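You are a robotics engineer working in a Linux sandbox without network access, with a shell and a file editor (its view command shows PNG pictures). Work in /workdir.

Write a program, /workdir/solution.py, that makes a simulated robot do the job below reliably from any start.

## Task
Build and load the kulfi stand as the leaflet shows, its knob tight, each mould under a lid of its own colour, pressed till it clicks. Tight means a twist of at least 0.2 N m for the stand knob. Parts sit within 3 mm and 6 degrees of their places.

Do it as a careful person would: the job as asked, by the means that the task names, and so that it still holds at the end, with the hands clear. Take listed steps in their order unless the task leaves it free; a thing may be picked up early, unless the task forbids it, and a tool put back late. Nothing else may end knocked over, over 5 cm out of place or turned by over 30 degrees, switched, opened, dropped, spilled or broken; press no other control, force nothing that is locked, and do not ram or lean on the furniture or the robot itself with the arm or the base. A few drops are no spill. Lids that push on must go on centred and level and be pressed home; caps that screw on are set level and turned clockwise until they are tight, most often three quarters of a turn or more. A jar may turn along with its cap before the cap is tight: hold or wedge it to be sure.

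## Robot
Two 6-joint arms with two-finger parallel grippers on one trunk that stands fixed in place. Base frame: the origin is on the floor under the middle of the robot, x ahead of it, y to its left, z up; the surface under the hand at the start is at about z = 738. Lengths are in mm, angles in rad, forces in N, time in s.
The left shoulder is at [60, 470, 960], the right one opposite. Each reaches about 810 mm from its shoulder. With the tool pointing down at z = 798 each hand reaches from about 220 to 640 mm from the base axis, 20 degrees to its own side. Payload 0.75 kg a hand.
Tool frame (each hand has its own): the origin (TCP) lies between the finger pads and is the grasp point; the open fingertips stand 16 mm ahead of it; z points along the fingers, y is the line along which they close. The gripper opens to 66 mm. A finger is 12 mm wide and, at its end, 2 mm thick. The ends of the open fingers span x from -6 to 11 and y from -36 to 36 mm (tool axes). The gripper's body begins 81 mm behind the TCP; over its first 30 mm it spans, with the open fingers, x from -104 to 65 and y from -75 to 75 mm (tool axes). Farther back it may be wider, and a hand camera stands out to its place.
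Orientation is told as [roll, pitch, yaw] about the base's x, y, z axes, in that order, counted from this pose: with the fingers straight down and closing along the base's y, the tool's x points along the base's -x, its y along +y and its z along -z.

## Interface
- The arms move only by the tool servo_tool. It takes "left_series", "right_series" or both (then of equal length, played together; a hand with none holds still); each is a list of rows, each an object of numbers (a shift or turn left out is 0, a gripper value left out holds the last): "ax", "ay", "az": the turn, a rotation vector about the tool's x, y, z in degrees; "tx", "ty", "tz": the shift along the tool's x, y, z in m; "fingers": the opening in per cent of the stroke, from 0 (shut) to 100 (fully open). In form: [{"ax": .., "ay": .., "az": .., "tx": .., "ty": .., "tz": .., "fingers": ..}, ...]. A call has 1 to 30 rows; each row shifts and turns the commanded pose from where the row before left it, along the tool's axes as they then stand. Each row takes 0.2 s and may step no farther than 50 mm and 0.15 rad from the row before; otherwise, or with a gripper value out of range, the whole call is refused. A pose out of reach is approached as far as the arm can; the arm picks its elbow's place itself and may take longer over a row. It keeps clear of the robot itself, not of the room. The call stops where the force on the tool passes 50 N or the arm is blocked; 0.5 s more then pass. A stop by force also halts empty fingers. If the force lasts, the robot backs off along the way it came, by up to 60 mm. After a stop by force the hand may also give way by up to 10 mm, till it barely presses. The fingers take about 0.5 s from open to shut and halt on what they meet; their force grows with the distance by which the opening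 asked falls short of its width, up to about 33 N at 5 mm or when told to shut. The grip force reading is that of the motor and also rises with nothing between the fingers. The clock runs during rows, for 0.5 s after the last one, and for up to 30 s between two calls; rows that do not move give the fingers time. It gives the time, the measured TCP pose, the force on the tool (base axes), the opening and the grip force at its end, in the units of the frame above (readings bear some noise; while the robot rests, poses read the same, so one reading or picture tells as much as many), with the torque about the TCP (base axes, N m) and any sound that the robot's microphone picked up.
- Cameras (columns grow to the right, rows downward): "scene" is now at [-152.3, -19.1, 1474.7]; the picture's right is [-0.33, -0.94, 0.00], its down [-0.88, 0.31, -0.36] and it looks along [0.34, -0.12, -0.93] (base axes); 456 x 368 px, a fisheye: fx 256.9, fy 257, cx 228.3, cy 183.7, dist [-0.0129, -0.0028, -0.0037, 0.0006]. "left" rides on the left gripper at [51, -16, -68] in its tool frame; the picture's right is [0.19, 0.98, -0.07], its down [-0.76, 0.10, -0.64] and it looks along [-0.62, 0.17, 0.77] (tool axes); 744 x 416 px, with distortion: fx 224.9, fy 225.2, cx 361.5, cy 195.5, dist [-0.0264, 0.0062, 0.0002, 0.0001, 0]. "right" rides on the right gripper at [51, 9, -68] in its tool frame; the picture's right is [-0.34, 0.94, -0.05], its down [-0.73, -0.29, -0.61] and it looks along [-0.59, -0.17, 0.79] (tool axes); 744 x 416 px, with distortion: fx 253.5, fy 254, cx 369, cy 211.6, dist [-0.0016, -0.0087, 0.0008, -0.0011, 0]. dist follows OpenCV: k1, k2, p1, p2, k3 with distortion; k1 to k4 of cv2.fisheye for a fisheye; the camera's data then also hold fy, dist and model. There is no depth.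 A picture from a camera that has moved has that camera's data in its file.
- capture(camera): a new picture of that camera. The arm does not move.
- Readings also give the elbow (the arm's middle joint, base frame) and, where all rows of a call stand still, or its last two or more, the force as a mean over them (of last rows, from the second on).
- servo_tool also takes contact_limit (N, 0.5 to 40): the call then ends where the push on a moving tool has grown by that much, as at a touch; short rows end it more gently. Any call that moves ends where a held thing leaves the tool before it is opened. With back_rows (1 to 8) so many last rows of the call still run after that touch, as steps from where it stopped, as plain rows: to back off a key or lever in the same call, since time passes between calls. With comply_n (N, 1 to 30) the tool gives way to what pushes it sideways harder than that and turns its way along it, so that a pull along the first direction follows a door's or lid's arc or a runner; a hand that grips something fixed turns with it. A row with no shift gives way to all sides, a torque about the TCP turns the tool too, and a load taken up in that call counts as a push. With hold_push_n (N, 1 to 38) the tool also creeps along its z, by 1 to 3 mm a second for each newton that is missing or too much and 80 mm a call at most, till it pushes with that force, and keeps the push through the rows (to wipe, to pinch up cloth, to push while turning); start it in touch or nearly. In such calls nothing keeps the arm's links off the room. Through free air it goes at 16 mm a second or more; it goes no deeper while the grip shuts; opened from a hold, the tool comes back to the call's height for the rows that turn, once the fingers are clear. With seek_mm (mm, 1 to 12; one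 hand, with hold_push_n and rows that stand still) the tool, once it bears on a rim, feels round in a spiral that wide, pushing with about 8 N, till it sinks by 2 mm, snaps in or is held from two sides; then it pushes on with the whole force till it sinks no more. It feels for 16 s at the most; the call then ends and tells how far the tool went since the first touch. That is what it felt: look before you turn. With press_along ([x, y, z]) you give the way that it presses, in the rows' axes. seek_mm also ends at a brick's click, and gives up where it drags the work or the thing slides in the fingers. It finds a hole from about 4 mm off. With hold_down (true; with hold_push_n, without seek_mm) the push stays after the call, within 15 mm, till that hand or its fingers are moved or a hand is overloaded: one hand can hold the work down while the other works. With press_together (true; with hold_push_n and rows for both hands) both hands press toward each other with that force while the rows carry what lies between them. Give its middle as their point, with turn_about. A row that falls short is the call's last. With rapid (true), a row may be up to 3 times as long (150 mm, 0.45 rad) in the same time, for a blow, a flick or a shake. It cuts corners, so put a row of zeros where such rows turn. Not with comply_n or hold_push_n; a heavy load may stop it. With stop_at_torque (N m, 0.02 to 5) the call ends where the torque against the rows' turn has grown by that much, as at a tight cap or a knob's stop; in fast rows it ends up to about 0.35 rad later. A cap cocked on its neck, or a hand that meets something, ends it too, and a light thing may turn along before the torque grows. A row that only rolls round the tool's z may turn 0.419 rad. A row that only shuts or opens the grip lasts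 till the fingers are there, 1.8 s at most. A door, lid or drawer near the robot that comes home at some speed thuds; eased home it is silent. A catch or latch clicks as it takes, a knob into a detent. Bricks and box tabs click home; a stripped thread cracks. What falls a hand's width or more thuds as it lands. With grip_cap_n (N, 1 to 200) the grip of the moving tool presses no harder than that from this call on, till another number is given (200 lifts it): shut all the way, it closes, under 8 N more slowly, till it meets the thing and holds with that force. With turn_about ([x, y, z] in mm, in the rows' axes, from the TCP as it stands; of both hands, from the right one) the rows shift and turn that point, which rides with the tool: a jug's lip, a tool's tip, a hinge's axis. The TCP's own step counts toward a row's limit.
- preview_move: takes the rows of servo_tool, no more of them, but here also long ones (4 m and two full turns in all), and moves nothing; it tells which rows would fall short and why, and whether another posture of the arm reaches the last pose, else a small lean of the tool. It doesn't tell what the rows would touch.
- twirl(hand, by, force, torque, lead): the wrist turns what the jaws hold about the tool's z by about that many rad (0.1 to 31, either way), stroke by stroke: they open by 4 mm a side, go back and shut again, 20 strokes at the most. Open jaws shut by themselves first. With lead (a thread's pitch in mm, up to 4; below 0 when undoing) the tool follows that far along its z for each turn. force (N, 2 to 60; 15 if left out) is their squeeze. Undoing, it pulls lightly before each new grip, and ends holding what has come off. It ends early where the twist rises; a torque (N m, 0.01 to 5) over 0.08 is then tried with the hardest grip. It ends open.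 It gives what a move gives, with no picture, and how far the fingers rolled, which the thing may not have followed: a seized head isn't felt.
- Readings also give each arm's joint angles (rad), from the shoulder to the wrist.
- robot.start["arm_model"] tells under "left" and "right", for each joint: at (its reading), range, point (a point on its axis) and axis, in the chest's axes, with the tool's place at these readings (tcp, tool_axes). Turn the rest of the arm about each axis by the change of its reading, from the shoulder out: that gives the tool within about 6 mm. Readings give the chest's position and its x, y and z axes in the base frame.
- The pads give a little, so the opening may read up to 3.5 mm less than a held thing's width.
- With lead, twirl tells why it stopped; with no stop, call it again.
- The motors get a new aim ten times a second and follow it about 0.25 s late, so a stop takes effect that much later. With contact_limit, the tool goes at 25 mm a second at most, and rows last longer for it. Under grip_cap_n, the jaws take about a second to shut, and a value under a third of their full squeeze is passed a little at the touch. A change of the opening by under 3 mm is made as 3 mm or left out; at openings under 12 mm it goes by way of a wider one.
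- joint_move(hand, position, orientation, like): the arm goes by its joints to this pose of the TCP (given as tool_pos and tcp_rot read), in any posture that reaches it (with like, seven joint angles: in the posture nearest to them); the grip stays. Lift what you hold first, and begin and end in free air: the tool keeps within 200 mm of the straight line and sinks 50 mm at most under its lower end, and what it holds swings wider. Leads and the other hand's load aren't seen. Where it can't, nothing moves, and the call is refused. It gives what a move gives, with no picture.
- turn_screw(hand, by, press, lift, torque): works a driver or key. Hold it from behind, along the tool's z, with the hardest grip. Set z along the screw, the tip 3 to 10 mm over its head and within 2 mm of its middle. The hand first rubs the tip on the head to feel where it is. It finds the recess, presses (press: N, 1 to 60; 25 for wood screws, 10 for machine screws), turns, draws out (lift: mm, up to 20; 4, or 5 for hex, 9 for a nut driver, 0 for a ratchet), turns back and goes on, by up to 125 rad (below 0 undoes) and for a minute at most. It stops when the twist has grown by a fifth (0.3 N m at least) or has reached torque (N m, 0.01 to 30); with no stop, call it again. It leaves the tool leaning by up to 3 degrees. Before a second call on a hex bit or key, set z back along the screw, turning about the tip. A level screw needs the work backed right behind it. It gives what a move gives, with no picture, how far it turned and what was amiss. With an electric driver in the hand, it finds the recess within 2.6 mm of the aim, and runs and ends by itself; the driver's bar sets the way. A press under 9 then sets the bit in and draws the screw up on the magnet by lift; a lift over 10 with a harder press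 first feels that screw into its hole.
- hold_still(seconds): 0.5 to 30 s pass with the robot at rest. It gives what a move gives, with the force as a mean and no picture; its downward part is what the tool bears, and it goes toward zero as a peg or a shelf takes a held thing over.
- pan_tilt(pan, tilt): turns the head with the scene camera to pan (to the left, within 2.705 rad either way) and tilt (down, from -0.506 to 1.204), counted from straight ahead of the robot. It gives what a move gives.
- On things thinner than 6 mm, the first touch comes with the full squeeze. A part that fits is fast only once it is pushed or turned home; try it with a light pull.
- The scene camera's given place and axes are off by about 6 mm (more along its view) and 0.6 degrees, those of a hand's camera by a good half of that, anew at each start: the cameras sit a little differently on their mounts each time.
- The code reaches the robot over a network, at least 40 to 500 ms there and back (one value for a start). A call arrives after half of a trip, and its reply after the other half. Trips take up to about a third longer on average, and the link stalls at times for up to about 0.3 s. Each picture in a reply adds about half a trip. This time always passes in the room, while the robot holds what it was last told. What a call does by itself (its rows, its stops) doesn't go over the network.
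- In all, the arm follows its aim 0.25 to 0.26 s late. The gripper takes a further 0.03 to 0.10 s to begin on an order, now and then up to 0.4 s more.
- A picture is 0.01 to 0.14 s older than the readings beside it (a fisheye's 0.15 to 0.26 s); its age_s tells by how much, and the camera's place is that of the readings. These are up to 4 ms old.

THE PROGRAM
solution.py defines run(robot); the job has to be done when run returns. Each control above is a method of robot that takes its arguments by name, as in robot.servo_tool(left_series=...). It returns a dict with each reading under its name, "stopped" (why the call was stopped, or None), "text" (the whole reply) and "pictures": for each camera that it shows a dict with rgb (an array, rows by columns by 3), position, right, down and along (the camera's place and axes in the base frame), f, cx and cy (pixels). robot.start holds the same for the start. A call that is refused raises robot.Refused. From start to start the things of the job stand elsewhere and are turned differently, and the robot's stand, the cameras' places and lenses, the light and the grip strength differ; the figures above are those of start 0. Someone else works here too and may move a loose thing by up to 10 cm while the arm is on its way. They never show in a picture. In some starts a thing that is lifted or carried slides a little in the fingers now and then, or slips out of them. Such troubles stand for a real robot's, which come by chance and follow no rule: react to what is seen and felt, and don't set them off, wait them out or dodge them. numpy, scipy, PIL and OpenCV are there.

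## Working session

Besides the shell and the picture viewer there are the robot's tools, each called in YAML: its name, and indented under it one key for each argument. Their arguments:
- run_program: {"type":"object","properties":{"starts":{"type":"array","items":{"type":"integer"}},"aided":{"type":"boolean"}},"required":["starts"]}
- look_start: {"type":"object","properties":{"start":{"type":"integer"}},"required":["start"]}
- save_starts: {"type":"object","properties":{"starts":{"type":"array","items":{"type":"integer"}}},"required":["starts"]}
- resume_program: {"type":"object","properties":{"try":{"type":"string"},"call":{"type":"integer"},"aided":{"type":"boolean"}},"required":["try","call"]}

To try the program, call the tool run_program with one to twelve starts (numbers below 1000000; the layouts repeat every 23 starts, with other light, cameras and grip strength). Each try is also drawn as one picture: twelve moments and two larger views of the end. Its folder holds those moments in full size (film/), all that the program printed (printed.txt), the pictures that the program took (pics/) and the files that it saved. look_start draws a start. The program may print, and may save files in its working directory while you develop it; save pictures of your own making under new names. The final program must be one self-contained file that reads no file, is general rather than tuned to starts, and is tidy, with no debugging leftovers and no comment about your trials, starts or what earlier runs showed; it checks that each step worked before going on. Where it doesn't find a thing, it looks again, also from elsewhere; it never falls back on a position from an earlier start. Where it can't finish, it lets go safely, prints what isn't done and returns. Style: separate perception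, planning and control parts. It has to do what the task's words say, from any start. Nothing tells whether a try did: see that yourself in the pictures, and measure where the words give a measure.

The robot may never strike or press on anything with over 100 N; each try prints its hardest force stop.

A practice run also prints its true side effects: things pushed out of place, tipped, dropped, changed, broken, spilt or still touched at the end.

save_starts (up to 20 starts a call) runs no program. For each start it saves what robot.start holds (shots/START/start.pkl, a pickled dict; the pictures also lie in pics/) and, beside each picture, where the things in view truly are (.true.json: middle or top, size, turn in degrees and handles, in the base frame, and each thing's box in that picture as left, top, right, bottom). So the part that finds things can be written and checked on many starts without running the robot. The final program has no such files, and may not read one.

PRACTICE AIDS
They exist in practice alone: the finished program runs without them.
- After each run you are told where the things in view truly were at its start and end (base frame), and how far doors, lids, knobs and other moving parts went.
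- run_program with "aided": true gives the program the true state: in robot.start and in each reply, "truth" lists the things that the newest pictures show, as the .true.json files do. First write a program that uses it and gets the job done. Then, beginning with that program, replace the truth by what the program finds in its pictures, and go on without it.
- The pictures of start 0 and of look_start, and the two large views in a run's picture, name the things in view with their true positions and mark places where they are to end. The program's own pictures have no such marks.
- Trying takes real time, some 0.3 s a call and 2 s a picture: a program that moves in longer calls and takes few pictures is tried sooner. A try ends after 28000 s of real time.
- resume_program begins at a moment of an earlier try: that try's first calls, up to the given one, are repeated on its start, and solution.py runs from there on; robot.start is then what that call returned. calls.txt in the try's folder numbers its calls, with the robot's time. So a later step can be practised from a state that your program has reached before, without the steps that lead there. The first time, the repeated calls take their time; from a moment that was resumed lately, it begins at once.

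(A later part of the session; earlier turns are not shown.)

```bash
cd /workdir && cat src/j_*
```

```text
# ----------------------------------------------------------------------------------------------
# The job
# ----------------------------------------------------------------------------------------------

TRIES = 8       # at each step


class Job:
    def __init__(self, robot):
        self.bench = Bench(robot)

    def perform(self):
        self.bench.survey()
        for seat in self.seats():
            self.persist(seat)

    def seats(self):
        """The leaflet's steps in their order. Each one is worked out when those before it are done."""
        bench = self.bench
        for kind in (TUBE, DISC, KNOB):
            yield Seat(bench.part(kind), bench.part(BASE))
        bench.locate(bench.stand)
        for colour, hole in zip(bench.order, loading_holes(bench.part(DISC), bench.left.model)):
            yield Seat(self.handiest(MOULD, colour), bench.part(DISC), hole)
        for mould in [part for part in bench.stand.parts if part.kind is MOULD]:
            yield Seat(self.handiest(LID, mould.colour), mould)

    def handiest(self, kind, colour):
        loose = [part for part in self.bench.others(self.bench.stand) if part.kind is kind and part.colour == colour]
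        return min(loose, key=lambda part: length(part.pose.p - self.bench.left.model.shoulder))

    def persist(self, seat):
        """Tries a step till it has worked, looking at things anew after each failure."""
        for failures in range(TRIES):
            try:
                if failures:
                    self.recover(seat, regrasp=seat.loose or failures % 2 == 0)
                self.bring_stand()
                self.install(seat)
                self.bench.stand.parts.append(seat.part)
                return
            except Trouble as trouble:
                print(f"Fitting the {seat.part}: {trouble}.")
        raise Trouble(f"the {seat.part} could not be fitted")

    def recover(self, seat, regrasp):
        """Notes where a lost part may have come down, or sets a held one down for a new grip."""
        bench, part = self.bench, seat.part
        arm = bench.holder(part)
        if arm and not arm.grips(part):
            below = level(arm.load_pose().p) + bench.table * UP
            part.pose = seat.rest() if length(level(below - seat.rest().p)) < 30 else upright(below)
            release(arm)
        elif arm and regrasp:
            self.set_down(arm)
        bench.locate(bench.stand)

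    def bring_stand(self):
        """Slides the stand, which is too heavy to lift, to where both hands work on it well."""
        bench, stand = self.bench, self.bench.stand
        while stand_place(bench.left.model, bench.right.model, stand, bench.others(stand)):
            views = bench.locate(stand)
            place = stand_place(bench.left.model, bench.right.model, stand, bench.others(stand))
            if place is None:
                return
            arm, way = bench.free_arms(stand.pose.p)[0], place.p - stand.pose.p
            handle = [part for part in stand.parts if not part.colour][-1]
            grasp = plan_grasp(arm.model, bench.room(handle, 0), handle, handle.pose.moved(way), pull=unit(way))
            self.pick(arm, handle, grasp, views)
            try:
                drag(arm, place)
            finally:
                stand.pose = stand.pose.moved(level(arm.pose().at(PAD) - stand.pose.p))
                release(arm)
            bench.locate(stand)
            if length(place.p - stand.pose.p) > 0.8 * length(way):
                raise Trouble("the stand did not come along")

    def install(self, seat):
        bench, part = self.bench, seat.part
        arm = bench.holder(part)
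        if arm is None:
            views = bench.locate(part)
            if seat.is_taken() and not seat.loose:
                return
            arm = self.fetch(seat, views)
        snaps = arm.snaps
        if not seat.is_taken():
            self.insert(arm, seat)
        try:
            if seat.loose and part.kind is KNOB:
                screw(arm)
            elif seat.loose:
                press(arm, snaps)
            seat.loose = False
        finally:
            release(arm)
        if part.kind is not KNOB:
            self.check(arm, seat)

    def fetch(self, seat, views):
        """Grips a part so that it can go on its seat, if need be after moving or turning it. Returns the arm."""
        bench, part = self.bench, seat.part
        for _ in range(4):
            arms = bench.free_arms(part.pose.p)
            place = spare_places(part, bench.others(part), bench.table)[0]
            if part.kind is LID and is_upturned(views, part):
                self.turn_over(arms[0], part, place, views)
            else:
                for arm in arms:
                    grasp = plan_grasp(arm.model, bench.room(part, 0), part, seat.rest(), seat.fitting.steepest)
                    if grasp:
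                        self.pick(arm, part, grasp, views)
                        return arm
                self.pick(arms[0], part, plan_grasp(arms[0].model, bench.room(part, 0), part, place), views)
                self.set_down(arms[0])
            views = bench.locate(part)
        raise Trouble("no grip suits its seat")

    def turn_over(self, arm, lid, place, views):
        """Takes a lid that lies open side up by its wall, and lets it tip onto its rim at a place."""
        lid.kind = UPTURNED_LID
        try:
            grasp, tipped = plan_turn_over(arm.model, self.bench.room(lid, 0), lid, place)
            self.pick(arm, lid, grasp, views)
            tipped = self.carry(arm, [tipped])
            self.bench.go(arm, tipped.moved(60 * UP) @ arm.hold)
            arm.move(tipped @ arm.hold)
            lid.pose = place
            release(arm)
        finally:
            lid.kind = LID

    def pick(self, arm, part, grasp, views):
        """Grips a part after a last look from close by, which shows whether it is still there."""
        if grasp is None:
            raise Trouble(f"the {part} cannot be reached")
        thing = self.bench.stand if part in self.bench.stand.parts else part
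        planned = part.at(part.kind.grip[1])
        self.bench.go(arm, grasp.moved(-50 * grasp.R[:, 2]))
        last = [arm.look()]
        if not (self.bench.find(last, thing, thing.pose.p, 4) and self.bench.find(views + last, thing, thing.pose.p, 4)):
            raise Trouble(f"the {thing} is no longer where it was")
        take(arm, part, grasp.moved(part.at(part.kind.grip[1]) - planned))

    def carry(self, arm, places, roll=0.0):
        """The load's pose at the first of the places that the arm reaches, turned to where it holds it best."""
        for place in places:
            pose = best_spin(arm.model, self.bench.room(floor=0), arm.load, place, arm.hold, roll=roll)
            if pose:
                return pose
        raise Trouble(f"the {arm.load} cannot be brought to its place")

    def set_down(self, arm):
        place = self.carry(arm, spare_places(arm.load, self.bench.others(arm.load), self.bench.table))
        self.bench.go(arm, place.moved(30 * UP) @ arm.hold)
        arm.hold = find_hold(arm.look(), arm.load, arm.hold) or arm.hold
        arm.move(place.moved(-5 * UP) @ arm.hold, 5)
        arm.load.pose = place
        release(arm)

    def aim(self, arm, seat):
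        """Carries the load to above its seat and looks at both. Returns the load's pose in the seat's mouth."""
        bench, part, stand = self.bench, arm.load, self.bench.stand
        for _ in range(3):
            mouth = Pose(seat.mouth().p, self.carry(arm, [seat.rest()], seat.fitting.roll).R)
            above = mouth.moved(22 * UP) @ arm.hold
            bench.go(arm, above.moved(above.R[:, 1] * np.copysign(seat.fitting.aside, above.local(part.pose.p)[1])))
            view = arm.look()
            arm.hold = find_hold(view, part, arm.hold) or arm.hold
            part.pose = arm.load_pose()
            shown = any(bench.find([view], stand, stand.pose.p, radius, free_height=False) for radius in (25, 130))
            if seat.carrier.kind is MOULD:
                shown = bench.find([view], seat.carrier, seat.carrier.pose.p, 4, free_height=False)
            if shown and length(seat.mouth().p - mouth.p) < 8:
                mouth = Pose(seat.mouth().p, mouth.R)
                if seat.fitting.aside:
                    bench.go(arm, mouth.moved(22 * UP) @ arm.hold)
                return mouth
        raise Trouble("its seat does not show clearly")

    def insert(self, arm, seat):
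        part = seat.part
        if part.kind is LID and not seat.loose:
            return straighten(arm, seat.rest().p)
        mouth = self.aim(arm, seat)
        if part.kind is MOULD:
            hover(arm, mouth, 1.0, above=4)
        else:
            mouth = enter(arm, mouth, seat.fitting.catch)
        lower(arm, mouth.moved(seat.rest().p - seat.mouth().p))

    def check(self, arm, seat):
        """Looks whether the part that the hand has just let go of sits on its seat."""
        views = [arm.look()]
        self.bench.find(views, self.bench.stand, self.bench.stand.pose.p, 20, free_height=False)
        if not (self.bench.find(views, seat.part, seat.rest().p, 4, tilt=0.01) and seat.is_taken()):
            raise Trouble("it does not show on its seat")

    def withdraw(self):
        """Sets down whatever is still held and takes the hands clear."""
        for arm in self.bench.arms:
            with suppress(Trouble):
                if arm.load:
                    self.set_down(arm)
                self.bench.park(arm)


def run(robot):
    job = Job(robot)
    try:
        job.perform()
        print("The stand is built and loaded.")
    except Trouble as trouble:
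        undone = ", ".join(map(str, job.bench.others(job.bench.stand))) or "all parts"
        print(f"Stopped because {trouble}. Not fitted: {undone}.")
    job.withdraw()
```

```bash
cd /workdir && cat src/a_* src/b_*
```

```text
"""Builds and loads the kulfi stand.

Lengths are in mm and angles in rad. Part measures are given for a disc of 162 mm and are
multiplied by the scale that is found at run time.
"""
import itertools
from collections import Counter, namedtuple
from contextlib import suppress
from functools import lru_cache

import cv2
import numpy as np
from scipy.spatial.transform import Rotation

# ----------------------------------------------------------------------------------------------
# Geometry and arm kinematics
# ----------------------------------------------------------------------------------------------

UP = np.array([0.0, 0.0, 1.0])
TOOL_DOWN = np.diag([-1.0, 1.0, -1.0])
DEG = np.pi / 180
HANDS = ("left", "right")


def turn(vector):
    """Rotation matrix of a rotation vector (or a stack of them)."""
    return Rotation.from_rotvec(vector).as_matrix()


def turn_vector(matrix):
    return Rotation.from_matrix(matrix).as_rotvec()


def about(axis, angle):
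    """Rotation matrices about the coordinate axis 0, 1 or 2, for any shape of angles."""
    cos, sin = np.cos(angle), np.sin(angle)
    i, j = (axis + 1) % 3, (axis + 2) % 3
    matrix = np.zeros(np.shape(angle) + (3, 3))
    matrix[..., axis, axis] = 1
    matrix[..., i, i] = matrix[..., j, j] = cos
    matrix[..., j, i], matrix[..., i, j] = sin, -sin
    return matrix


def heading(angle):
    """Level unit vectors for angles counted from the base's x axis."""
    return np.stack([np.cos(angle), np.sin(angle), np.zeros(np.shape(angle))], -1)


def bearing(vector):
    return np.arctan2(vector[1], vector[0])


def wrap(angle, period=2 * np.pi):
    return (angle + period / 2) % period - period / 2


def length(vector):
    return np.linalg.norm(vector, axis=-1)


def unit(vector):
    return vector / np.maximum(length(vector), 1e-9)[..., None]


def level(vector):
    return np.asarray(vector) * [1.0, 1.0, 0.0]


def swing(start, end):
    """The shortest rotation that takes one direction into another."""
    normal = np.cross(start, end)
    return turn(unit(normal) * np.arctan2(length(normal), np.dot(start, end)))


class Pose(namedtuple("Pose", "p R")):
    """A place and the axes that go with it."""

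    def __matmul__(self, other):
        return Pose(self.at(other.p), self.R @ other.R)

    def at(self, local):
        return self.p + np.asarray(local, float) @ self.R.T

    def local(self, point):
        return (np.asarray(point, float) - self.p) @ self.R

    def inverse(self):
        return Pose(-self.p @ self.R, self.R.T)

    def moved(self, shift):
        return Pose(self.p + shift, self.R)


def upright(point, yaw=0.0):
    return Pose(np.array(point, float), about(2, yaw))


def tool_axes(yaw, lean=0.0):
    """Fingers down with a level closing line, leaning so that their tips point toward yaw."""
    return about(2, yaw) @ about(1, -lean) @ TOOL_DOWN


class Kinematics:
    """A six-joint arm with a spherical wrist, measured off the robot's own arm model."""

    MOVING = [0, 1, 3, 4, 5, 6]
    LEAST_BEND = 0.33       # of the elbow and of the wrist

    def __init__(self, model, chest):
        points = np.array(model["point"]) + chest
        mirror = np.sign(model["axis"][0][2])
        self.signs = np.array([mirror, 1, 1, mirror, 1, mirror])
        self.limits = np.array(model["range"])[self.MOVING]
        self.shoulder = points[1]
        angles = self.joints(model["at"])
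        self.upper = (points[3] - points[1]) @ about(2, angles[0]) @ about(1, angles[1]) * [1, 0, 1]
        self.fore = length(points[5] - points[3])
        self.hand = length(np.array(model["tcp"]) + chest - points[5])

    def joints(self, reading):
        return np.array(reading)[self.MOVING] * self.signs

    def chain(self, q):
        """Tool pose, joint axes and points on them, for one set of angles or a stack of them."""
        waist = about(2, q[..., 0])
        upper = waist @ about(1, q[..., 1])
        fore = upper @ about(1, q[..., 2])
        rolled = fore @ about(2, q[..., 3])
        tool = rolled @ about(1, q[..., 4]) @ about(2, q[..., 5])
        elbow = self.shoulder + upper @ self.upper
        wrist = elbow + fore[..., 2] * self.fore
        shoulder = np.broadcast_to(self.shoulder, elbow.shape)
        axes = [waist[..., 2], waist[..., 1], waist[..., 1], fore[..., 2], rolled[..., 1], tool[..., 2]]
        points = [shoulder, shoulder, elbow, wrist, wrist, wrist]
        return Pose(wrist + tool[..., 2] * self.hand, tool), np.stack(axes, -2), np.stack(points, -2)

    def forward(self, q):
        return self.chain(q)[0]

    def jacobian(self, q, point):
        """Shift of a point on the tool (three rows) and the tool's turn (three rows) by joint."""
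        _, axes, points = self.chain(q)
        return np.concatenate([np.cross(axes, point[..., None, :] - points), axes], -1).swapaxes(-1, -2)

    def inverse(self, pose):
        """Elbow-up joint angles for a tool pose; out of reach, those of the stretched arm."""
        wrist = pose.p - pose.R[:, 2] * self.hand - self.shoulder
        upper = length(self.upper)
        span = min(length(wrist), (upper + self.fore) * np.cos(0.8 * self.LEAST_BEND / 2))
        slope = np.arctan2(length(wrist[:2]), wrist[2])
        rise = np.arccos(np.clip((upper**2 + span**2 - self.fore**2) / (2 * upper * span), -1, 1))
        fall = np.arccos(np.clip((self.fore**2 + span**2 - upper**2) / (2 * self.fore * span), -1, 1))
        waist = bearing(wrist)
        shoulder = slope - rise - np.arctan2(self.upper[0], self.upper[2])
        rest = (about(2, waist) @ about(1, slope + fall)).T @ pose.R
        return np.array([waist, shoulder, slope + fall - shoulder, np.arctan2(rest[1, 2], rest[0, 2]),
                         np.arccos(np.clip(rest[2, 2], -1, 1)), np.arctan2(rest[2, 1], -rest[2, 0])])

    def margin(self, q):
        """The least angle that any joint has to spare; negative for the stretched arm."""
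        low, high = (self.limits + [0.04, -0.04]).T
        low[2] = np.arctan2(self.upper[0], self.upper[2]) + self.LEAST_BEND
        low[3], high[3], low[4] = -2.2, 2.2, self.LEAST_BEND
        return min((q - low).min(), (high - q).min())


# ----------------------------------------------------------------------------------------------
# Perception: pictures, outlines of round parts and how to fit them
# ----------------------------------------------------------------------------------------------

COLOURS = ("yellow", "pink", "green")

# Mixes of red, green and blue that are high inside an outline and low outside of it. With "hue" after
# its name, a mix is taken relative to the brightness, so that it holds in the shade too.
CHANNELS = {
    "yellow": (0.45, 0.45, -0.9),
    "pink": (0.9, -1.35, 0.45),
    "green": (-1.1, 1.4, -0.3),
    "yellow fill": (0.2, 0.4, 1.0),
    "pink fill": (0.1, 0.8, 0.3),
    "green fill": (0.6, 0.3, 0.1),
    "light": (0.33, 0.34, 0.33),
    "dark": (-0.33, -0.34, -0.33),
}


def sample(image, pixels, outside=0.0):
    """Values of an image at pixels of any shape, interpolated."""
    flat = pixels.reshape(-1, 2).astype(np.float32)
    count = len(flat)
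    grid = np.pad(flat, ((0, -count % 256), (0, 0))).reshape(-1, 256, 2)
    values = cv2.remap(image, grid, None, cv2.INTER_LINEAR, borderValue=(outside,) * 4)
    return values.reshape((-1,) + image.shape[2:])[:count].reshape(pixels.shape[:-1] + image.shape[2:])


class View:
    """A picture with its lens, its pose and the mask of pixels that nothing known hides."""

    def __init__(self, picture):
        self.rgb = picture["rgb"].astype(np.float32)
        left, _, right = np.linalg.svd(np.column_stack([picture[k] for k in ("right", "down", "along")]))
        self.pose = Pose(np.array(picture["position"], float), left @ right)
        self.focal = np.array([picture["f"], picture.get("fy", picture["f"])])
        self.centre = np.array([picture["cx"], picture["cy"]]) - 0.5
        self.distortion = np.array(picture.get("dist", np.zeros(5)), float)
        self.fisheye = picture.get("model") == "fisheye"
        self.clear = np.pad(np.ones(np.subtract(self.rgb.shape[:2], 6), np.float32), 3)
        self.model = self.state = None      # what carries the camera, and how that stood
        self.masks = {}

    def project(self, points):
        return self.pixels(self.pose.local(points))

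    def pixels(self, local):
        """Pixels of points that are given in the camera's own frame."""
        x, y, z = np.moveaxis(local, -1, 0)
        if self.fisheye:
            radius = np.hypot(x, y) + 1e-9
            angle = np.arctan2(radius, z)
            gain = angle * np.polyval([*self.distortion[::-1], 1], angle**2) / radius
            return local[..., :2] * gain[..., None] * self.focal + self.centre
        x, y = x / np.maximum(z, 0.1), y / np.maximum(z, 0.1)
        k1, k2, p1, p2, k3 = self.distortion
        square = np.minimum(x * x + y * y, 1.3 * np.sum((self.centre / self.focal) ** 2))
        bound = square / (x * x + y * y + 1e-12)
        gain = 1 + square * (k1 + square * (k2 + square * k3)) + 2 * bound * (p1 * y + p2 * x)
        return np.stack([x * gain + p2 * square, y * gain + p1 * square], -1) * self.focal + self.centre

    def rays(self, pixels):
        lens = np.array([[self.focal[0], 0, self.centre[0]], [0, self.focal[1], self.centre[1]], [0, 0, 1]])
        undistort = cv2.fisheye.undistortPoints if self.fisheye else cv2.undistortPoints
        flat = undistort(np.array(pixels, float).reshape(-1, 1, 2), lens, self.distortion).reshape(-1, 2)
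        return unit(np.column_stack([flat, np.ones(len(flat))]) @ self.pose.R.T)

    def on_plane(self, pixels, height):
        rays = self.rays(pixels)
        return self.pose.p + rays * ((height - self.pose.p[2]) / np.minimum(rays[:, 2], -1e-3))[:, None]

    def pixel_size(self, point):
        return length(point - self.pose.p) / self.focal[0]

    def visible(self, pixels):
        return sample(self.clear, pixels) > 0.99

    def hull(self, points, grow=0):
        """Mask of the convex body with these corners, grown by some pixels."""
        outline = cv2.convexHull(np.clip(self.project(points), -5000, 5000).round().astype(np.int32))
        mask = cv2.fillConvexPoly(np.zeros(self.clear.shape, np.uint8), outline, 1)
        if grow:
            cv2.polylines(mask, [outline], True, 1, 2 * grow)
        return mask > 0

    @lru_cache(maxsize=36)
    def gradient(self, channel, blur):
        if channel in self.masks:
            image = self.masks[channel].astype(np.float32) * 20
        elif channel == "any":
            image = cv2.transform(self.rgb, np.float32([[0.33, 0.34, 0.33], [1.2, -1.2, 0], [0.5, 0.5, -1.0]]))
        else:
            image = cv2.transform(self.rgb, np.float32([CHANNELS[channel.removesuffix(" hue")]]))
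        if channel.endswith(" hue"):
            image *= 130 / (cv2.transform(self.rgb, np.float32([CHANNELS["light"]])) + 30)
        image = cv2.GaussianBlur(image, (0, 0), blur)
        return [np.atleast_3d(cv2.Sobel(image, cv2.CV_32F, 1 - k, k, scale=1 / 8)) for k in (0, 1)]

    def edge_strength(self, pixels, normals, channels, blur):
        """Fall per pixel along each point's outward normal; pixels is [point, trial, 2]."""
        strength = np.zeros(pixels.shape[:2], np.float32)
        for channel in set(channels):
            chosen = channels == channel
            slopes = self.gradient(channel, blur)
            fall = -sum(sample(slopes[k], pixels[chosen]) * normals[chosen, k, None, None] for k in (0, 1))
            strength[chosen] = length(fall) if channel == "any" else fall[..., 0]
        return strength


class Ring(namedtuple("Ring", "radius z channel side slope middle count", defaults=(0, 0.0, (0.0, 0.0), 32))):
    """A circle round a part's axis. Seen from above, side 1 keeps its near arc and -1 its far arc."""

    def trace(self, eye):
        outward = heading((np.arange(self.count) + 0.5) * 2 * np.pi / self.count)
        points = outward * self.radius + [*self.middle, self.z]
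        facing = np.sum((outward - self.slope * UP) * (eye - points), axis=1)
        keep = facing * self.side * (eye[2] - self.z) >= 0
        return points[keep], np.cross(UP, outward[keep]), outward[keep]


class Flank(namedtuple("Flank", "low_radius low high_radius high channel count", defaults=(5,))):
    """The two straight sides that a cone or cylinder shows to the eye."""

    def trace(self, eye):
        slope = (self.high_radius - self.low_radius) / (self.high - self.low)
        ratio = (self.low_radius + slope * (eye[2] - self.low)) / max(length(eye[:2]), 1e-6)
        count = self.count if abs(ratio) < 0.9 else 0
        sides = bearing(eye) + np.arccos(np.clip(ratio, -1, 1)) * np.repeat([-1, 1], count)
        rise = np.tile((np.arange(count) + 0.5) / self.count * (self.high - self.low), 2)[:, None]
        outward = heading(sides)
        return outward * (self.low_radius + slope * rise) + UP * (self.low + rise), UP + slope * outward, outward


class Line(namedtuple("Line", "start end outward channel count", defaults=(8,))):
    """A straight edge."""

    def trace(self, eye):
        along = np.subtract(self.end, self.start)
        points = self.start + along * ((np.arange(self.count) + 0.5) / self.count)[:, None]
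        return points, np.tile(unit(along), (self.count, 1)), np.tile(self.outward, (self.count, 1))


Outline = namedtuple("Outline", "points normals channels exposed")
Match = namedtuple("Match", "score pose")
Fit = namedtuple("Fit", "pose support seen")
SIZE_DOUBT = 0.004


def outline(view, shape, pose, scale, cover=()):
    """A shape's edge points in its own frame, their outward normals in the picture, and which of
    them are not hidden by the parts in cover."""
    traces = [edge.trace(pose.local(view.pose.p) / scale) for edge in shape]
    points, along, outward = (np.concatenate(column) for column in zip(*traces))
    points = points * scale
    pixels = view.project(pose.at(points))
    normals = unit(view.project(pose.at(points + 0.1 * along)) - pixels)[:, ::-1] * [1, -1]
    normals *= np.sign(np.sum(normals * (view.project(pose.at(points + 0.1 * outward)) - pixels), 1))[:, None]
    exposed = np.ones(len(points), bool)
    for part in cover:
        exposed &= ~part.hides(pose.at(points), view.pose.p)
    return Outline(points, normals, np.repeat([edge.channel for edge in shape], [len(t[0]) for t in traces]), exposed)


def match_scores(view, shape, pose, scale, shifts, blur=1.4, hidden=0.3, cover=()):
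    """How well the outline lies on edges (up to 1) for each shift of the pose."""
    model = outline(view, shape, pose, scale, cover)
    pixels = view.project(pose.at(model.points)[:, None] + shifts)
    strength = np.tanh(view.edge_strength(pixels, model.normals, model.channels, blur) * blur / 7)
    return np.where(view.visible(pixels) & model.exposed[:, None], strength, hidden).mean(axis=0)


def level_grid(radius, step):
    ticks = step * np.arange(-int(radius / step), int(radius / step) + 1)
    grid = np.stack(np.meshgrid(ticks, ticks, 0.0), -1).reshape(-1, 3)
    return grid[length(grid) <= radius]


def search(views, shape, axes, scale, places, count=1, **matching):
    """The places, among the given ones, where a shape matches some pictures best."""
    scores = np.zeros(len(places))
    for view in views:
        cells = np.round(level(places - places.mean(axis=0)) / (0.2 * length(places.mean(axis=0) - view.pose.p)))
        cells = cells @ [1, 1000, 0]
        for inside in cells == np.unique(cells)[:, None]:
            middle = places[inside].mean(axis=0)
            scores[inside] += match_scores(view, shape, Pose(middle, axes), scale, places[inside] - middle, **matching)
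    found = []
    for _ in range(count):
        best = scores.argmax()
        found.append(Match(scores[best] / len(views), Pose(places[best], axes)))
        scores[length(places - places[best]) < 30] = -1
    return found


def best_first(matches):
    return sorted(matches, key=lambda match: -match.score)


def nearest_edges(view, model, pixels, reach, floor):
    """For each outline point, the offset along its normal to the best edge, and whether it has one."""
    offsets = np.arange(-reach - 0.5, reach + 0.6, 0.5)
    trials = pixels[:, None] + model.normals[:, None] * offsets[:, None]
    strength = view.edge_strength(trials, model.normals, model.channels, 0.7) * view.visible(trials)
    before, middle, after = strength[:, :-2], strength[:, 1:-1], strength[:, 2:]
    peaks = (middle > before) & (middle >= after) & (middle > floor) & (before * after != 0)
    best = np.argmax(peaks * middle / (1 + (offsets[1:-1] / reach) ** 2), axis=1)
    before, middle, after, found = (a[np.arange(len(best)), best] for a in (before, middle, after, peaks))
    between = 0.25 * (after - before) / np.maximum(2 * middle - before - after, 1e-6)
    return np.where(found, offsets[best + 1] + between, 0.0), found & model.exposed


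def edge_slopes(view, points, normals, centre):
    """How far edge points move along their normals as their body shifts, turns or grows about a centre."""
    moved = view.project(points[:, None] + 0.01 * np.eye(3)) - view.project(points)[:, None]
    by_shift = np.einsum("nkc,nc->nk", moved, normals) / 0.01
    arms = points - centre
    return np.column_stack([by_shift, np.cross(arms, by_shift), np.sum(arms * by_shift, axis=1)])


def fit(views, shape, pose, scale, shift=(30, 30, 30), tilt=0.0, spin=0.0, pivot=0.0, floor=1.5,
        reaches=(4, 3, 2, 2), cover=(), slack=0.9):
    """Moves a shape onto the edges in some pictures.

    shift, tilt and spin say how far it may be off; it turns about its axis' point at height pivot.
    support is the share of the visible outline that lies within slack pixels of edges, seen the share
    that is visible.
    """
    prior = np.diag(1 / np.square(np.maximum([*shift, tilt, tilt, spin, SIZE_DOUBT], 1e-6)))
    total = np.zeros(7)
    for reach in reaches:
        centre = pose.at(pivot * scale * UP)
        rows = []
        for view in views:
            model = outline(view, shape, pose, scale * (1 + total[6]), cover)
            points = pose.at(model.points - total[6] * pivot * scale * UP)
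            pixels = view.project(points)
            rows.append((edge_slopes(view, points, model.normals, centre), view.visible(pixels) & model.exposed,
                         *nearest_edges(view, model, pixels, reach, floor)))
        slopes, visible, offsets, found = (np.concatenate(column) for column in zip(*rows))
        errors = np.zeros(len(offsets))
        for spread in (reach, reach / 2, reach / 4, reach / 4):
            weighted = slopes.T * (found / (1 + (errors / spread) ** 2) / 0.5**2)
            step = np.linalg.solve(weighted @ slopes + prior, weighted @ offsets - prior @ total)
            errors = offsets - slopes @ step
        total += step
        rotation = turn(step[3:6])
        pose = Pose(centre + step[:3] + rotation @ (pose.p - centre), rotation @ pose.R)
    return Fit(pose, np.sum(found & visible & (abs(errors) < slack)) / max(visible.sum(), 1), visible.mean())
```

```bash
cd /workdir && cat src/c_* src/d_* src/e_*
```

```text
# ----------------------------------------------------------------------------------------------
# Perception: the parts
# ----------------------------------------------------------------------------------------------

TABLE_TINT = (1.0, 0.97, 0.92)

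# Hue in degrees, how far it spreads, the least saturation, and the share of white in a mould's filling.
HUES = {"yellow": (44, 14, 0.32, 0.55), "pink": (338, 22, 0.14, 0.87), "green": (102, 32, 0.16, 0.62)}

HOLE_RING = 58.6
HOLE_PLACES = HOLE_RING * heading(np.arange(6) * np.pi / 3)


def cone(low_radius, low, high_radius, high, channel, count=32):
    """The silhouette of a cone or cylinder."""
    slope = (high_radius - low_radius) / (high - low)
    return [Ring(high_radius, high, channel, -1, slope, count=count),
            Ring(low_radius, low, channel, 1, slope, count=count),
            Flank(low_radius, low, high_radius, high, channel, 1 + int(count * (high - low) / high_radius / 9))]


# profile: (radius, height) from the foot up; body: the cone that shows from afar; focus: height of
# the edges that place it best; grip: (radius, height) where the pads take it; wobble: how far it may
# lean as it stands; size_doubt: how far its edges may belie its size; edges: what shows from near by,
# with "own" for the part's colour.
Kind = namedtuple("Kind", "name profile body focus grip wobble size_doubt edges")
BASE = Kind("base", [(81, 0), (81, 9), (3.7, 9), (3.7, 79.3)], (81, 0, 81, 7), 9, (3.7, 58), 0.001, 0.005,
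            [Ring(81, 8.8, "any", -1, count=96)])
TUBE = Kind("tube", [(10.3, 0), (10.3, 42.4)], (10.3, 0, 10.3, 42), 42, (10.3, 28), 0.005, 0.02,
            cone(10.3, 0, 10.3, 42.2, "any", 24) + [Ring(10.3, 42.2, "light", 1, count=24), Ring(4, 42.4, "dark", count=24)])
DISC = Kind("disc", [(81, 0), (81, 3.5), (11.3, 3.5), (11.3, 17)], None, 3.5, (11.3, 9), 0.002, 0.001,
            [Ring(81, 3.5, "light", count=64)]
            + [Ring(15.7, 3.5, "dark", middle=place[:2], count=20) for place in HOLE_PLACES])
KNOB = Kind("knob", [(8.3, 0), (8.3, 8), (13, 12.5), (13, 24.6)], (12, 6, 13, 24.5), 18, (12.8, 17.5), 0.005, 0.02,
            [Ring(12.6, 23.4, "dark", -1)] + cone(13, 12.1, 13.1, 22.2, "dark")[1:])
MOULD = Kind("mould", [(8.8, 0), (12.5, 30), (16, 60), (20, 91.7)], (12.5, 30, 19.5, 92), 91, (18.5, 80), 0.01, 0.02,
             [Ring(18.4, 91.3, "own fill", 1), Ring(20, 91.2, "own", -1, 0.12), Flank(13.4, 35, 20.3, 91, "own", 8)])
LID = Kind("lid", [(22.7, 0), (22.7, 11), (6.3, 11), (6.3, 20.3)], (22.7, 0, 22.7, 11), 5, (6.3, 15), 0.2, 0.02,
           cone(22.2, 0, 22.5, 10.2, "own hue"))
UPTURNED_LID = LID._replace(grip=(22.5, 5))

# For the parts that can come to lie on their side: their tilt and their silhouette.
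LYING = {"tube": (90 * DEG, cone(10.3, 0, 10.3, 42.2, "any", 24)),
         "knob": (85 * DEG, cone(13, 12.1, 13, 23.4, "dark") + cone(8.3, 0, 8.3, 8, "dark", 24)[1:]),
         "mould": (83 * DEG, cone(8.8, 0, 20.2, 91.2, "own hue"))}


class Part:
    """One part of the kit and where it is believed to be; its origin is the middle of its foot."""

    slack = 0.9     # pixels by which its edges may miss their places

    def __init__(self, kind, colour=None, scale=1.06, pose=upright(np.zeros(3))):
        self.kind, self.colour, self.scale, self.pose = kind, colour, scale, pose

    def __str__(self):
        return f"{self.colour or ''} {self.kind.name}".strip()

    @property
    def edges(self):
        lies = self.kind.name in LYING and self.pose.R[2, 2] < 0.5
        return [edge._replace(channel=edge.channel.replace("own", self.colour or ""))
                for edge in (LYING[self.kind.name][1] if lies else self.kind.edges)]

    @property
    def height(self):
        return self.kind.profile[-1][1] * self.scale

    @property
    def radius(self):
        return max(self.kind.profile)[0] * self.scale

    def at(self, height):
        """The point on the part's axis at a height of its profile."""
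        return self.pose.at(height * self.scale * UP)

    def surface(self):
        """Points on the part's surface, in its own frame."""
        around = heading(np.arange(24) * np.pi / 12)
        return self.scale * np.concatenate([around * radius + UP * z for radius, z in self.kind.profile])

    def hides(self, points, eye):
        """Which of the points the part hides from an eye."""
        distances = np.arange(4, 160, 2.5)[:, None]
        along = self.pose.local(points[:, None] + unit(eye - points)[:, None] * distances) / self.scale
        radii, heights = np.transpose(self.kind.profile)
        return (length(along[..., :2]) < np.interp(along[..., 2], heights, radii + 1.5, 0, 0)).any(axis=1)


class Stand:
    """The base with all that is mounted on it, seen and moved as one."""

    kind = DISC

    def __init__(self, base):
        self.parts, self.scale, self.radius = [base], base.scale, base.radius

    def __str__(self):
        return "stand"

    @property
    def pose(self):
        return self.parts[0].pose

    @pose.setter
    def pose(self, pose):
        before, after = (upright(end.p, bearing(end.R[:, 0])) for end in (self.pose, pose))
        for part in self.parts:
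            part.pose = after @ before.inverse() @ part.pose

    @property
    def slack(self):
        return min(0.8 + 0.1 * len(self.parts), 2.0)

    @property
    def edges(self):
        """The rings of its parts, less those that a later part covers."""
        rings = []
        for part in self.parts:
            place = self.pose.inverse() @ part.pose
            place = Pose(place.p / self.scale, place.R)
            rings = [ring for ring in rings if length(place.p[:2] - ring.middle) + ring.radius > part.radius / self.scale + 4]
            for ring in (edge for edge in part.edges if isinstance(edge, Ring)):
                *middle, z = place.at([*ring.middle, ring.z])
                rings.append(ring._replace(middle=middle, z=z))
        return rings


def table_places(height, step):
    """A grid over the part of the table on which things may stand."""
    return np.stack(np.meshgrid(np.arange(240, 730, step), np.arange(-470, 590, step), height), -1).reshape(-1, 3)


def ramp(value, low, high):
    return np.clip((value - low) / (high - low), 0, 1)


def paints(balanced):
    """For each colour, how much each pixel of a white-balanced image looks like it."""
    hue, saturation, _ = np.moveaxis(cv2.cvtColor(balanced, cv2.COLOR_RGB2HSV), -1, 0)
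    return {colour: ramp(abs(wrap(hue - middle, 360)), spread + 10, spread) * ramp(saturation / least, 0.7, 1.3)
            for colour, (middle, spread, least, _) in HUES.items()}


def bright_shade(shades):
    """The typical colour of the brighter half of some pixels."""
    shades = shades[shades.sum(axis=-1) > 0]
    return np.median(shades[shades.sum(axis=1) >= np.median(shades.sum(axis=1))], axis=0)


def paint_masks(view, table):
    """Adds to a view of the whole table, as channels, which pixels may belong to which part."""
    relative = view.rgb / bright_shade(sample(view.rgb, view.project(table_places(table, 10.0))))
    balanced = relative * np.float32(TABLE_TINT)
    for colour, paint in paints(balanced).items():
        view.masks[colour + " paint"] = paint
        view.masks[colour + " pale"] = paint * ramp(balanced.min(axis=2) / HUES[colour][3], 0.65, 1.0)
    _, saturation, value = np.moveaxis(cv2.cvtColor(balanced, cv2.COLOR_RGB2HSV), -1, 0)
    view.masks["tube"] = 2 * value
    view.masks["base"] = ramp(length(relative - 1), 0.1, 0.45)
    view.masks["knob"] = ramp(value, 0.52, 0.36) * ramp(saturation, 0.5, 0.3)


def spot(view, part, table, count=1):
    """The likeliest places of a part in a view of the whole table."""
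    places = table_places(table + 5, 4.0)
    if part.kind is DISC:
        return best_first(match for yaw in np.arange(5) * 12 * DEG
                          for match in search([view], part.edges, about(2, yaw), part.scale, places, blur=0.9))[:1]
    shape = cone(*part.kind.body, part.colour + " paint" if part.colour else part.kind.name, 24)
    if part.kind is MOULD:
        shape.append(Ring(18, 91, part.colour + " pale", count=40))
    return search([view], shape, np.eye(3), part.scale, places, count, blur=1.2, hidden=0.1)


def blank_out(view, part, grow=1):
    view.clear[view.hull(part.pose.at(part.surface()), grow)] = 0


def spot_kit(view, table):
    """All parts, roughly placed. Each one that is found is blanked out before the next is sought."""
    paint_masks(view, table)
    disc = Part(DISC)
    pose = spot(view, disc, table)[0].pose
    scale = max(np.arange(0.92, 1.2, 0.02), key=lambda scale: search(
        [view], disc.edges, pose.R, scale, pose.p + level_grid(8, 2), blur=0.9)[0].score)
    parts = []
    for kind in (DISC, MOULD, LID, BASE, KNOB, TUBE):
        for colour in COLOURS if kind in (MOULD, LID) else [None]:
            for match in spot(view, Part(kind, colour, scale), table, 2 if colour else 1):
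                parts.append(Part(kind, colour, scale, match.pose))
                blank_out(view, parts[-1])
    return parts


# ----------------------------------------------------------------------------------------------
# Perception: the survey, which places the parts and finds the errors of arms and cameras
# ----------------------------------------------------------------------------------------------

OPEN = 66.0

# Sections of a finger in the tool frame: z, the span in x, the span in y beyond the opening.
FINGER = [(16, (-2, 7), (0, 3)), (8, (-5, 10), (0, 6)), (0, (-8, 12), (1, 9)), (-16, (-13, 15), (3, 16)),
          (-36, (-20, 20), (5, 24)), (-58, (-22, 25), (5, 30))]


def finger_points(gap, side):
    return np.array([(x, side * (gap / 2 + y), z) for z, xs, ys in FINGER for x in xs for y in ys], float)


def finger_edges(gap):
    edges = []
    for side in (-1, 1):
        for ends, outward in (([(-2.3, 0.2, 14), (-19.9, 4.95, -36)], (-1, -side, 0)),
                              ([(0, 0, 16.3), (5, 0, 16.3)], (0, -side, 1)),
                              ([(8.7, 3.2, 14), (14.9, 15.6, -16)], (1, 0, 0))):
            edges.append(Line(*np.add(ends, [0, gap / 2, 0]) * [1, side, 1], outward, "dark"))
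    return edges


def read_pose(reading, hand):
    axes = Rotation.from_euler("xyz", reading[f"{hand}_tcp_rot"]).as_matrix() @ TOOL_DOWN
    return Pose(np.array(reading[f"{hand}_tool_pos"], float), axes)


class ArmModel(Kinematics):
    """Where an arm's tool and camera truly are when its joints read q."""

    # Likely size of its errors: joint offsets, shift of the shoulder, shift and turn of the camera.
    DOUBTS = np.repeat([0.012, 0.035, 7.0, 0.3, 0.006], 3)

    def __init__(self, start, hand):
        super().__init__(start["arm_model"][hand], np.array(start["chest position"]))
        self.given_mount = read_pose(start, hand).inverse() @ View(start["pictures"][hand]).pose
        self.mount_shift = np.zeros(3)
        self.errors = np.zeros(len(self.DOUBTS))

    def tool(self, q):
        return self.forward(q + self.errors[:6]).moved(self.errors[6:9])

    def angles(self, pose):
        return self.inverse(pose.moved(-self.errors[6:9])) - self.errors[:6]

    def mount(self):
        return Pose(self.errors[9:12], turn(self.errors[12:])) @ self.given_mount.moved(self.mount_shift)

    def camera(self, q):
        return self.tool(q) @ self.mount()

    def view(self, picture, gap):
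        """A picture of this hand's camera, in its true pose and with the fingers blanked out."""
        view = View(picture)
        view.model, view.state = self, self.inverse(view.pose @ self.given_mount.inverse())
        view.pose = self.mount()
        for side in (-1, 1):
            view.clear[view.hull(finger_points(gap, side), 2)] = 0
        view.pose = self.camera(view.state)
        return view

    def find_mount(self, pictures, read_poses):
        """Places the camera on the hand by where the open fingers show in its pictures."""
        views = [View(picture) for picture in pictures]
        mounts = [pose.inverse() @ view.pose for pose, view in zip(read_poses, views)]
        self.given_mount = Pose(np.median([mount.p for mount in mounts], axis=0),
                                Rotation.from_matrix([mount.R for mount in mounts]).mean().as_matrix())
        for view in views:
            view.pose = self.given_mount
        edges, origin = finger_edges(OPEN), upright(np.zeros(3))
        shifts = np.concatenate([level_grid(15, 1.0) + z * UP for z in range(-16, 17, 2)])
        best = sum(match_scores(view, edges, origin, 1, shifts, blur=3) for view in views).argmax()
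        self.mount_shift = -fit(views, edges, origin.moved(shifts[best]), 1, floor=4, reaches=(8, 5, 3, 2)).pose.p


class HeadModel:
    """Where the scene camera truly is."""

    DOUBTS = np.repeat([7.0, 0.01], 3)

    def __init__(self):
        self.errors = np.zeros(len(self.DOUBTS))

    def camera(self, given):
        return Pose(given.p + self.errors[:3], turn(self.errors[3:]) @ given.R)

    def view(self, picture):
        view = View(picture)
        view.model, view.state = self, view.pose
        view.pose = self.camera(view.state)
        return view


Sighting = namedtuple("Sighting", "view part points normals pixels")


def in_view(view, part, farthest=480.0):
    local = view.pose.local(part.at(part.kind.focus))
    return length(local) < farthest and local[2] > 0 and np.all(abs(view.pixels(local) / view.centre - 1) < 1.1)


def align(view, parts):
    """Shifts and turns a view's pose till the parts in it match best as a group."""
    shifts = level_grid(75, 3.5)
    turned = [Pose(view.pose.p, about(2, yaw) @ view.pose.R) for yaw in np.array([-5, -2.5, 0, 2.5, 5]) * DEG]
    matches = []
    for view.pose in turned:
        scores = sum(match_scores(view, part.edges, part.pose, part.scale, shifts, blur=2.5, hidden=0.2)
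                     * {"disc": 5, "base": 2}.get(part.kind.name, 1) for part in parts)
        matches.append(Match(scores.max(), view.pose.moved(-shifts[scores.argmax()])))
    view.pose = best_first(matches)[0].pose


def sight(view, parts, radius):
    """The edges of those parts that show clearly within a radius of where they should be."""
    for part in parts:
        step = view.pixel_size(part.pose.p)
        guess = search([view], part.edges, part.pose.R, part.scale, part.pose.p + level_grid(radius, step))[0].pose
        found = fit([view], part.edges, guess, part.scale, (8, 8, 8), 0.1 if part.kind is LID else 0.03,
                    0.1 * (part.kind is DISC), part.kind.focus, reaches=(3 + 4 / max(step, 1), 4, 3, 2))
        if found.support > 0.6 and found.seen > 0.5:
            model = outline(view, part.edges, found.pose, part.scale)
            pixels = view.project(found.pose.at(model.points))
            offsets, good = nearest_edges(view, model, pixels, 1.5, 1.5)
            yield Sighting(view, part, model.points[good] / part.scale, model.normals[good],
                           (pixels + model.normals * offsets[:, None])[good])


def camera_slopes(view):
    """Shift and turn of a view's camera by each error of its model."""
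    model, errors = view.model, view.model.errors
    columns = []
    for model.errors in errors + 1e-6 * np.eye(len(errors)):
        pose = model.camera(view.state)
        columns.append(np.concatenate([pose.p - view.pose.p, turn_vector(pose.R @ view.pose.R.T)]) / 1e-6)
    model.errors = errors
    return np.transpose(columns)


def adjust(sightings, models, parts, rounds=4):
    """Bundle adjustment of the models' errors, the parts' poses and their common scale."""
    sizes = [len(model.errors) for model in models] + [7] * len(parts)
    index = dict(zip(models + parts, np.split(np.arange(sum(sizes)), np.cumsum(sizes)[:-1])))
    heights = [index[part][2] for part in parts]
    together = (np.eye(len(parts)) - 1 / len(parts)) / 4.0**2
    for spread in np.geomspace(20, 0.7, rounds):
        doubts = [model.DOUBTS for model in models] + [
            [30, 30, 30, *[part.kind.wobble] * 2, 0.1 if part.kind is DISC else 1e-6, part.kind.size_doubt]
            for part in parts]
        values = [model.errors for model in models] + [
            [0, 0, 0, *np.cross(UP, part.pose.R[:, 2]), 0] for part in parts]
        weights = 1 / np.concatenate(doubts + [[0.03]]) ** 2
        system, pull = np.diag(weights), -weights * np.concatenate(values + [[0]])
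        system[np.ix_(heights, heights)] += together
        pull[heights] -= together @ [part.pose.p[2] for part in parts]
        for view, group in itertools.groupby(sightings, key=lambda sighting: sighting.view):
            view.pose = view.model.camera(view.state)
            by_errors = camera_slopes(view)
            for _, part, local, normals, pixels in group:
                points = part.pose.at(local * part.scale)
                offsets = np.sum((pixels - view.project(points)) * normals, axis=1)
                by_part = edge_slopes(view, points, normals, part.at(part.kind.focus))
                by_camera = -edge_slopes(view, points, normals, view.pose.p)[:, :6] @ by_errors
                slopes = np.hstack([by_camera, by_part, by_part[:, 6:]])
                weighted = slopes.T / (1 + (offsets / spread) ** 2) / (2.0 if view.fisheye else 1.0) ** 2
                columns = np.concatenate([index[view.model], index[part], [-1]])
                system[np.ix_(columns, columns)] += weighted @ slopes
                pull[columns] += weighted @ offsets
        step = np.linalg.solve(system, pull)
        for model in models:
            model.errors = model.errors + step[index[model]]
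        for part in parts:
            focus = part.at(part.kind.focus) + step[index[part][:3]]
            axes = turn(step[index[part][3:6]]) @ part.pose.R
            part.scale *= 1 + step[-1]
            part.pose = Pose(focus - axes[:, 2] * part.kind.focus * part.scale, axes)


def calibrate(scene, views, parts):
    """Refines parts and models from the survey's pictures; returns the sightings that it rests on."""
    models = list(dict.fromkeys(view.model for view in [scene] + views))
    overview = list(sight(scene, parts, 0))
    for rough in (True, False, False):
        sightings = list(overview)
        for view in views:
            view.pose = view.model.camera(view.state)
            shown = [part for part in parts if in_view(view, part)]
            if rough and shown:
                align(view, shown)
            sightings += sight(view, shown, 12 if rough else 6)
            if rough:
                adjust(sightings, models, parts)
        adjust(sightings, models, parts)
    return sightings


# ----------------------------------------------------------------------------------------------
# Perception: the leaflet
# ----------------------------------------------------------------------------------------------

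LEAFLETS = (715.0, 0.4)     # x of their foot, and how far they lean back for each mm of height


def leaflet_dots(view, table):
    """The coloured spots on the leaflets as (colour, place), in mm to the right and up the page."""
    right, up = np.meshgrid(np.arange(-450.0, 450), np.arange(300.0))
    page = [LEAFLETS[0] + 20, 0, table] + right[..., None] * [0, -1, 0] + up[..., None] * unit(UP + [LEAFLETS[1], 0, 0])
    image = sample(view.rgb * view.clear[..., None], view.project(page))
    dots = []
    for colour, paint in paints(image / bright_shade(image[20:130])).items():
        mask = cv2.morphologyEx((paint > 0.6).astype(np.uint8), cv2.MORPH_OPEN, np.ones((3, 3)))
        _, _, stats, middles = cv2.connectedComponentsWithStats(mask)
        dots += [(colour, np.append(middle, 0)) for middle, (_, _, width, height, _) in zip(middles, stats)
                 if 7 < min(width, height) and max(width, height) < 24]
    return dots


def read_leaflet(view, table):
    """The colours in the order of loading: clockwise in the plan view, from its upper left. None if unclear."""
    dots = leaflet_dots(view, table)
    places = np.array([place for _, place in dots])
    rings = []
    for one, other in itertools.combinations(places, 2):
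        middle, radius = (one + other) / 2, length(one - other) / 2
        if 14 < radius < 30:
            corners = middle + radius * heading(wrap(bearing(one - other), 60 * DEG) + (120 - 60 * np.arange(6)) * DEG)
            distances = length(corners[:, None] - places) / radius
            rings.append((distances.min(axis=1).max(), [dots[k][0] for k in distances.argmin(axis=1)]))
    error, order = min(rings, default=(1, []))
    return tuple(order) if error < 0.3 and sorted(order) == sorted(2 * COLOURS) else None
```

```bash
cd /workdir && cat dev/show.py dev/ck.py dev/lg.sh dev/resync.py dev/last.py; cat dev/t15.py dev/t11.py; ls runs | tail -20; nproc; free -g
```

```text
from common import *
def load(run,only=None):
    R,M=pickle.load(open(glob.glob(f'/workdir/runs/{run}/views.pkl')[0],'rb'));models={}
    for h,d in M.items():
        m=ArmModel.__new__(ArmModel);m.__dict__.update(d);m.given_mount=Pose(*m.given_mount);models[h]=m
    V={}
    for r in R:
        if only and r['n'] not in only: continue
        if r['pic']['rgb'].ndim<3: r['pic']['rgb']=cv2.imdecode(r['pic']['rgb'],1)
        v=models[r['hand']].view(r['pic'],r['gap']);v.rec=r;V[r['n']]=v
    return V,models
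def part_of(f): return Part(globals()[f[0][0].upper()],f[0][1],f[1],Pose(*f[2]))
def crop(v,p,size,draw=True,more=()):
    px=v.project(p.pose.at(p.surface()));lo=(px.min(0)-8).clip(0,[700,380]);hi=(px.max(0)+8).clip(40,[744,416]);k=size/(hi-lo).max()
    lo=lo.astype(int);hi=hi.astype(int);im=cv2.resize(v.rgb.astype(np.uint8),None,fx=k,fy=k,interpolation=cv2.INTER_CUBIC)
    if draw:
        for q in (p,*more): dots(im,v,q.edges,q.pose,q.scale,(0,255,255) if q.colour else (255,0,0),k,14)
    a,b=(lo*k).astype(int),(hi*k).astype(int);im=im[a[1]:b[1],a[0]:b[0]].copy();cv2.putText(im,str(v.rec['n']),(2,12),0,.45,(255,255,0));return im
if __name__=='__main__':
    V,M=load(sys.argv[1],[int(n.strip('rf')) for n in sys.argv[4:]]);ims=[]
    for n in sys.argv[4:]:
        v=V[int(n.strip('rf'))];F=v.rec['fits']
        if 'f' in n or not F:
            im=v.rgb.astype(np.uint8)
            if 'r' not in n:
                for f in F:
                    if f[0]: p=part_of(f);dots(im,v,p.edges,p.pose,p.scale,(0,255,255) if f[3]>.6 else (255,0,0),1,12)
            cv2.putText(im,n,(2,12),0,.45,(255,255,0));ims.append(im if 'f' in n else cv2.resize(im,None,fx=int(sys.argv[2])/744,fy=int(sys.argv[2])/744))
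        else: ims.append(crop(v,part_of(max(F[::-1],key=lambda f:f[3]>.3)),int(sys.argv[2]),'r' not in n))
    save(ims,int(sys.argv[3]))
from show import *
import io,common
class Un(pickle.Unpickler):
    def persistent_load(s,k): return None if k=='robot' else getattr(common,k)
def ck(run,k): return Un(io.BytesIO(pickle.load(open(f'/workdir/runs/{run}/ck_{k}.pkl','rb'))[1])).load()[0]
def steps(run):
    import re
    return {int(m[1]):int(m[2]) for m in re.finditer(r'^CK (\d+) (\d+)',open(f'/workdir/runs/{run}/out.txt').read(),re.M)}
#!/bin/bash
# lg.sh RUN from-pattern [to-pattern]
sed -n "/$2/,/${3:-^END}/p" /workdir/runs/$1/out.txt | grep -v "settle\|^CK" | awk '!(/ fit /&&/sup 0.[0-2]/)' | sed 's/recognise //; s/ calls//;s/  */ /g' | uniq -w 44 | cut -c1-150
_begin=begin
def begin(robot):
    job,X=_begin(robot)
    for a in job.bench.arms: a.reading=robot.start;a.aim=a.goal=a.angles();a.trim=np.zeros(6);a.anchor();a.grip(OPEN)
    job.bench.away=set(job.bench.arms)
    for p in job.bench.parts: p.__dict__.pop('edges',None)
    return job,X
LAST=3
from show import *
import re
for run in sys.argv[1:]:
    txt=open(f'/workdir/runs/{run}/out.txt').read();out=[]
    groups=list(dict.fromkeys(re.findall(r'recognise \w+ lid \[(\d+, \d+)\] sup (?:0\.[6-9]|1)\S* seen (?:1|0\.[6-9])',txt)));groups=[eval('['+g+']') for g in groups]
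    V,M=load(run,sum(groups,[]))
    for g in groups:
        views=[V[n] for n in g];p=part_of(views[0].rec['fits'][0])
        sc=lambda sh:np.mean([match_scores(v,sh,p.pose,p.scale,level_grid(1.5,.75),blur=.8).max() for v in views])
        out.append('%d:%.2f/%.2f'%(g[0],sc(cone(6.3,11,6.3,20.3,"any",16)),sc([Ring(20,10.2,"dark")])))
    print(run,*out)
from common import *
import json
for s in map(int,sys.argv[1:]):
    st=pickle.load(open(f'/workdir/shots/{s}/start.pkl','rb'))
    T=[t for t in json.load(open(glob.glob(f'/workdir/shots/{s}/pics/*scene.true.json')[0]))['things'] if 'board' not in t['name']]
    L,R=ArmModel(st,'left'),ArmModel(st,'right');P=true_parts(T);g=lambda k:next(p for p in P if p.kind is k);base=g(BASE);z=base.pose.p[2];S=Stand(base)
    oth=lambda *q:[p for p in P if p not in q]
    lean=lambda G:'--' if G is None else '%d'%round(np.arcsin(-G.R[2,0])/DEG)
    pl=stand_place(L,R,S,oth(base));way=pl.p-base.pose.p;m=min((L,R),key=lambda m:length(m.shoulder-base.pose.p))
    out=[s,'u%.2f'%base.scale,pl.p[:2],lean(plan_grasp(m,Room(z,oth(base)),base,pl,pull=unit(way)))];S.pose=pl
    def do(seat,m):
        G=plan_grasp(m,Room(z,oth(seat.part)),seat.part,seat.rest(),seat.fitting.steepest);o=lean(G)
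        if G is None: o+='(%s)'%lean(plan_grasp(m,Room(z,oth(seat.part)),seat.part,spare_places(seat.part,oth(seat.part),z)[0]))
        else:
            c=Room(z,oth(seat.part)).clearance(G.at(hand_points(m,opening(seat.part))))
            if c<5: o+='c%.0f'%c
            w=G.at(hand_points(m,66))[:,1].max()
            if w>565: o+='w%.0f'%w
            if not route(m,Room(z+CUPS,P),hand_points(m,66),Pose(np.array([400,np.sign(m.shoulder[1])*250,950.]),TOOL_DOWN),G.moved(-50*G.R[:,2])): o+='NOWAY'
        seat.part.pose=seat.rest();S.parts.append(seat.part);return o
    out+=['|']+[do(Seat(g(k),base),R) for k in (TUBE,DISC,KNOB)]
    near=lambda k,c:min((p for p in oth(*S.parts) if p.kind is k and p.colour==c),key=lambda p:length(p.pose.p-L.shoulder))
    first=[lean(plan_grasp(L,Room(z,oth(p)),p,Seat(p,g(DISC),loading_holes(g(DISC),L)[0]).rest())) for p in (near(MOULD,c) for c in COLOURS)]
    out+=['|',*first,'|']+[do(Seat(near(MOULD,c),g(DISC),h),L) for c,h in zip(COLOURS*2,loading_holes(g(DISC),L))]
    out+=['|']+[do(Seat(near(LID,m.colour),m),L) for m in S.parts[4:10]]
    print(*out,flush=True)
030_start100
030_start101
030_start102
030_start103
030_start105
030_start18
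031_start101
032_start106
032_start107
032_start108
032_start109
032_start111
032_start112
033_start107
034_start113
034_start114
034_start115
034_start116
034_start117
034_start118
2
               total        used        free      shared  buff/cache   available
Mem:               3           0           3           0           0           3
Swap:              0           0           0
```

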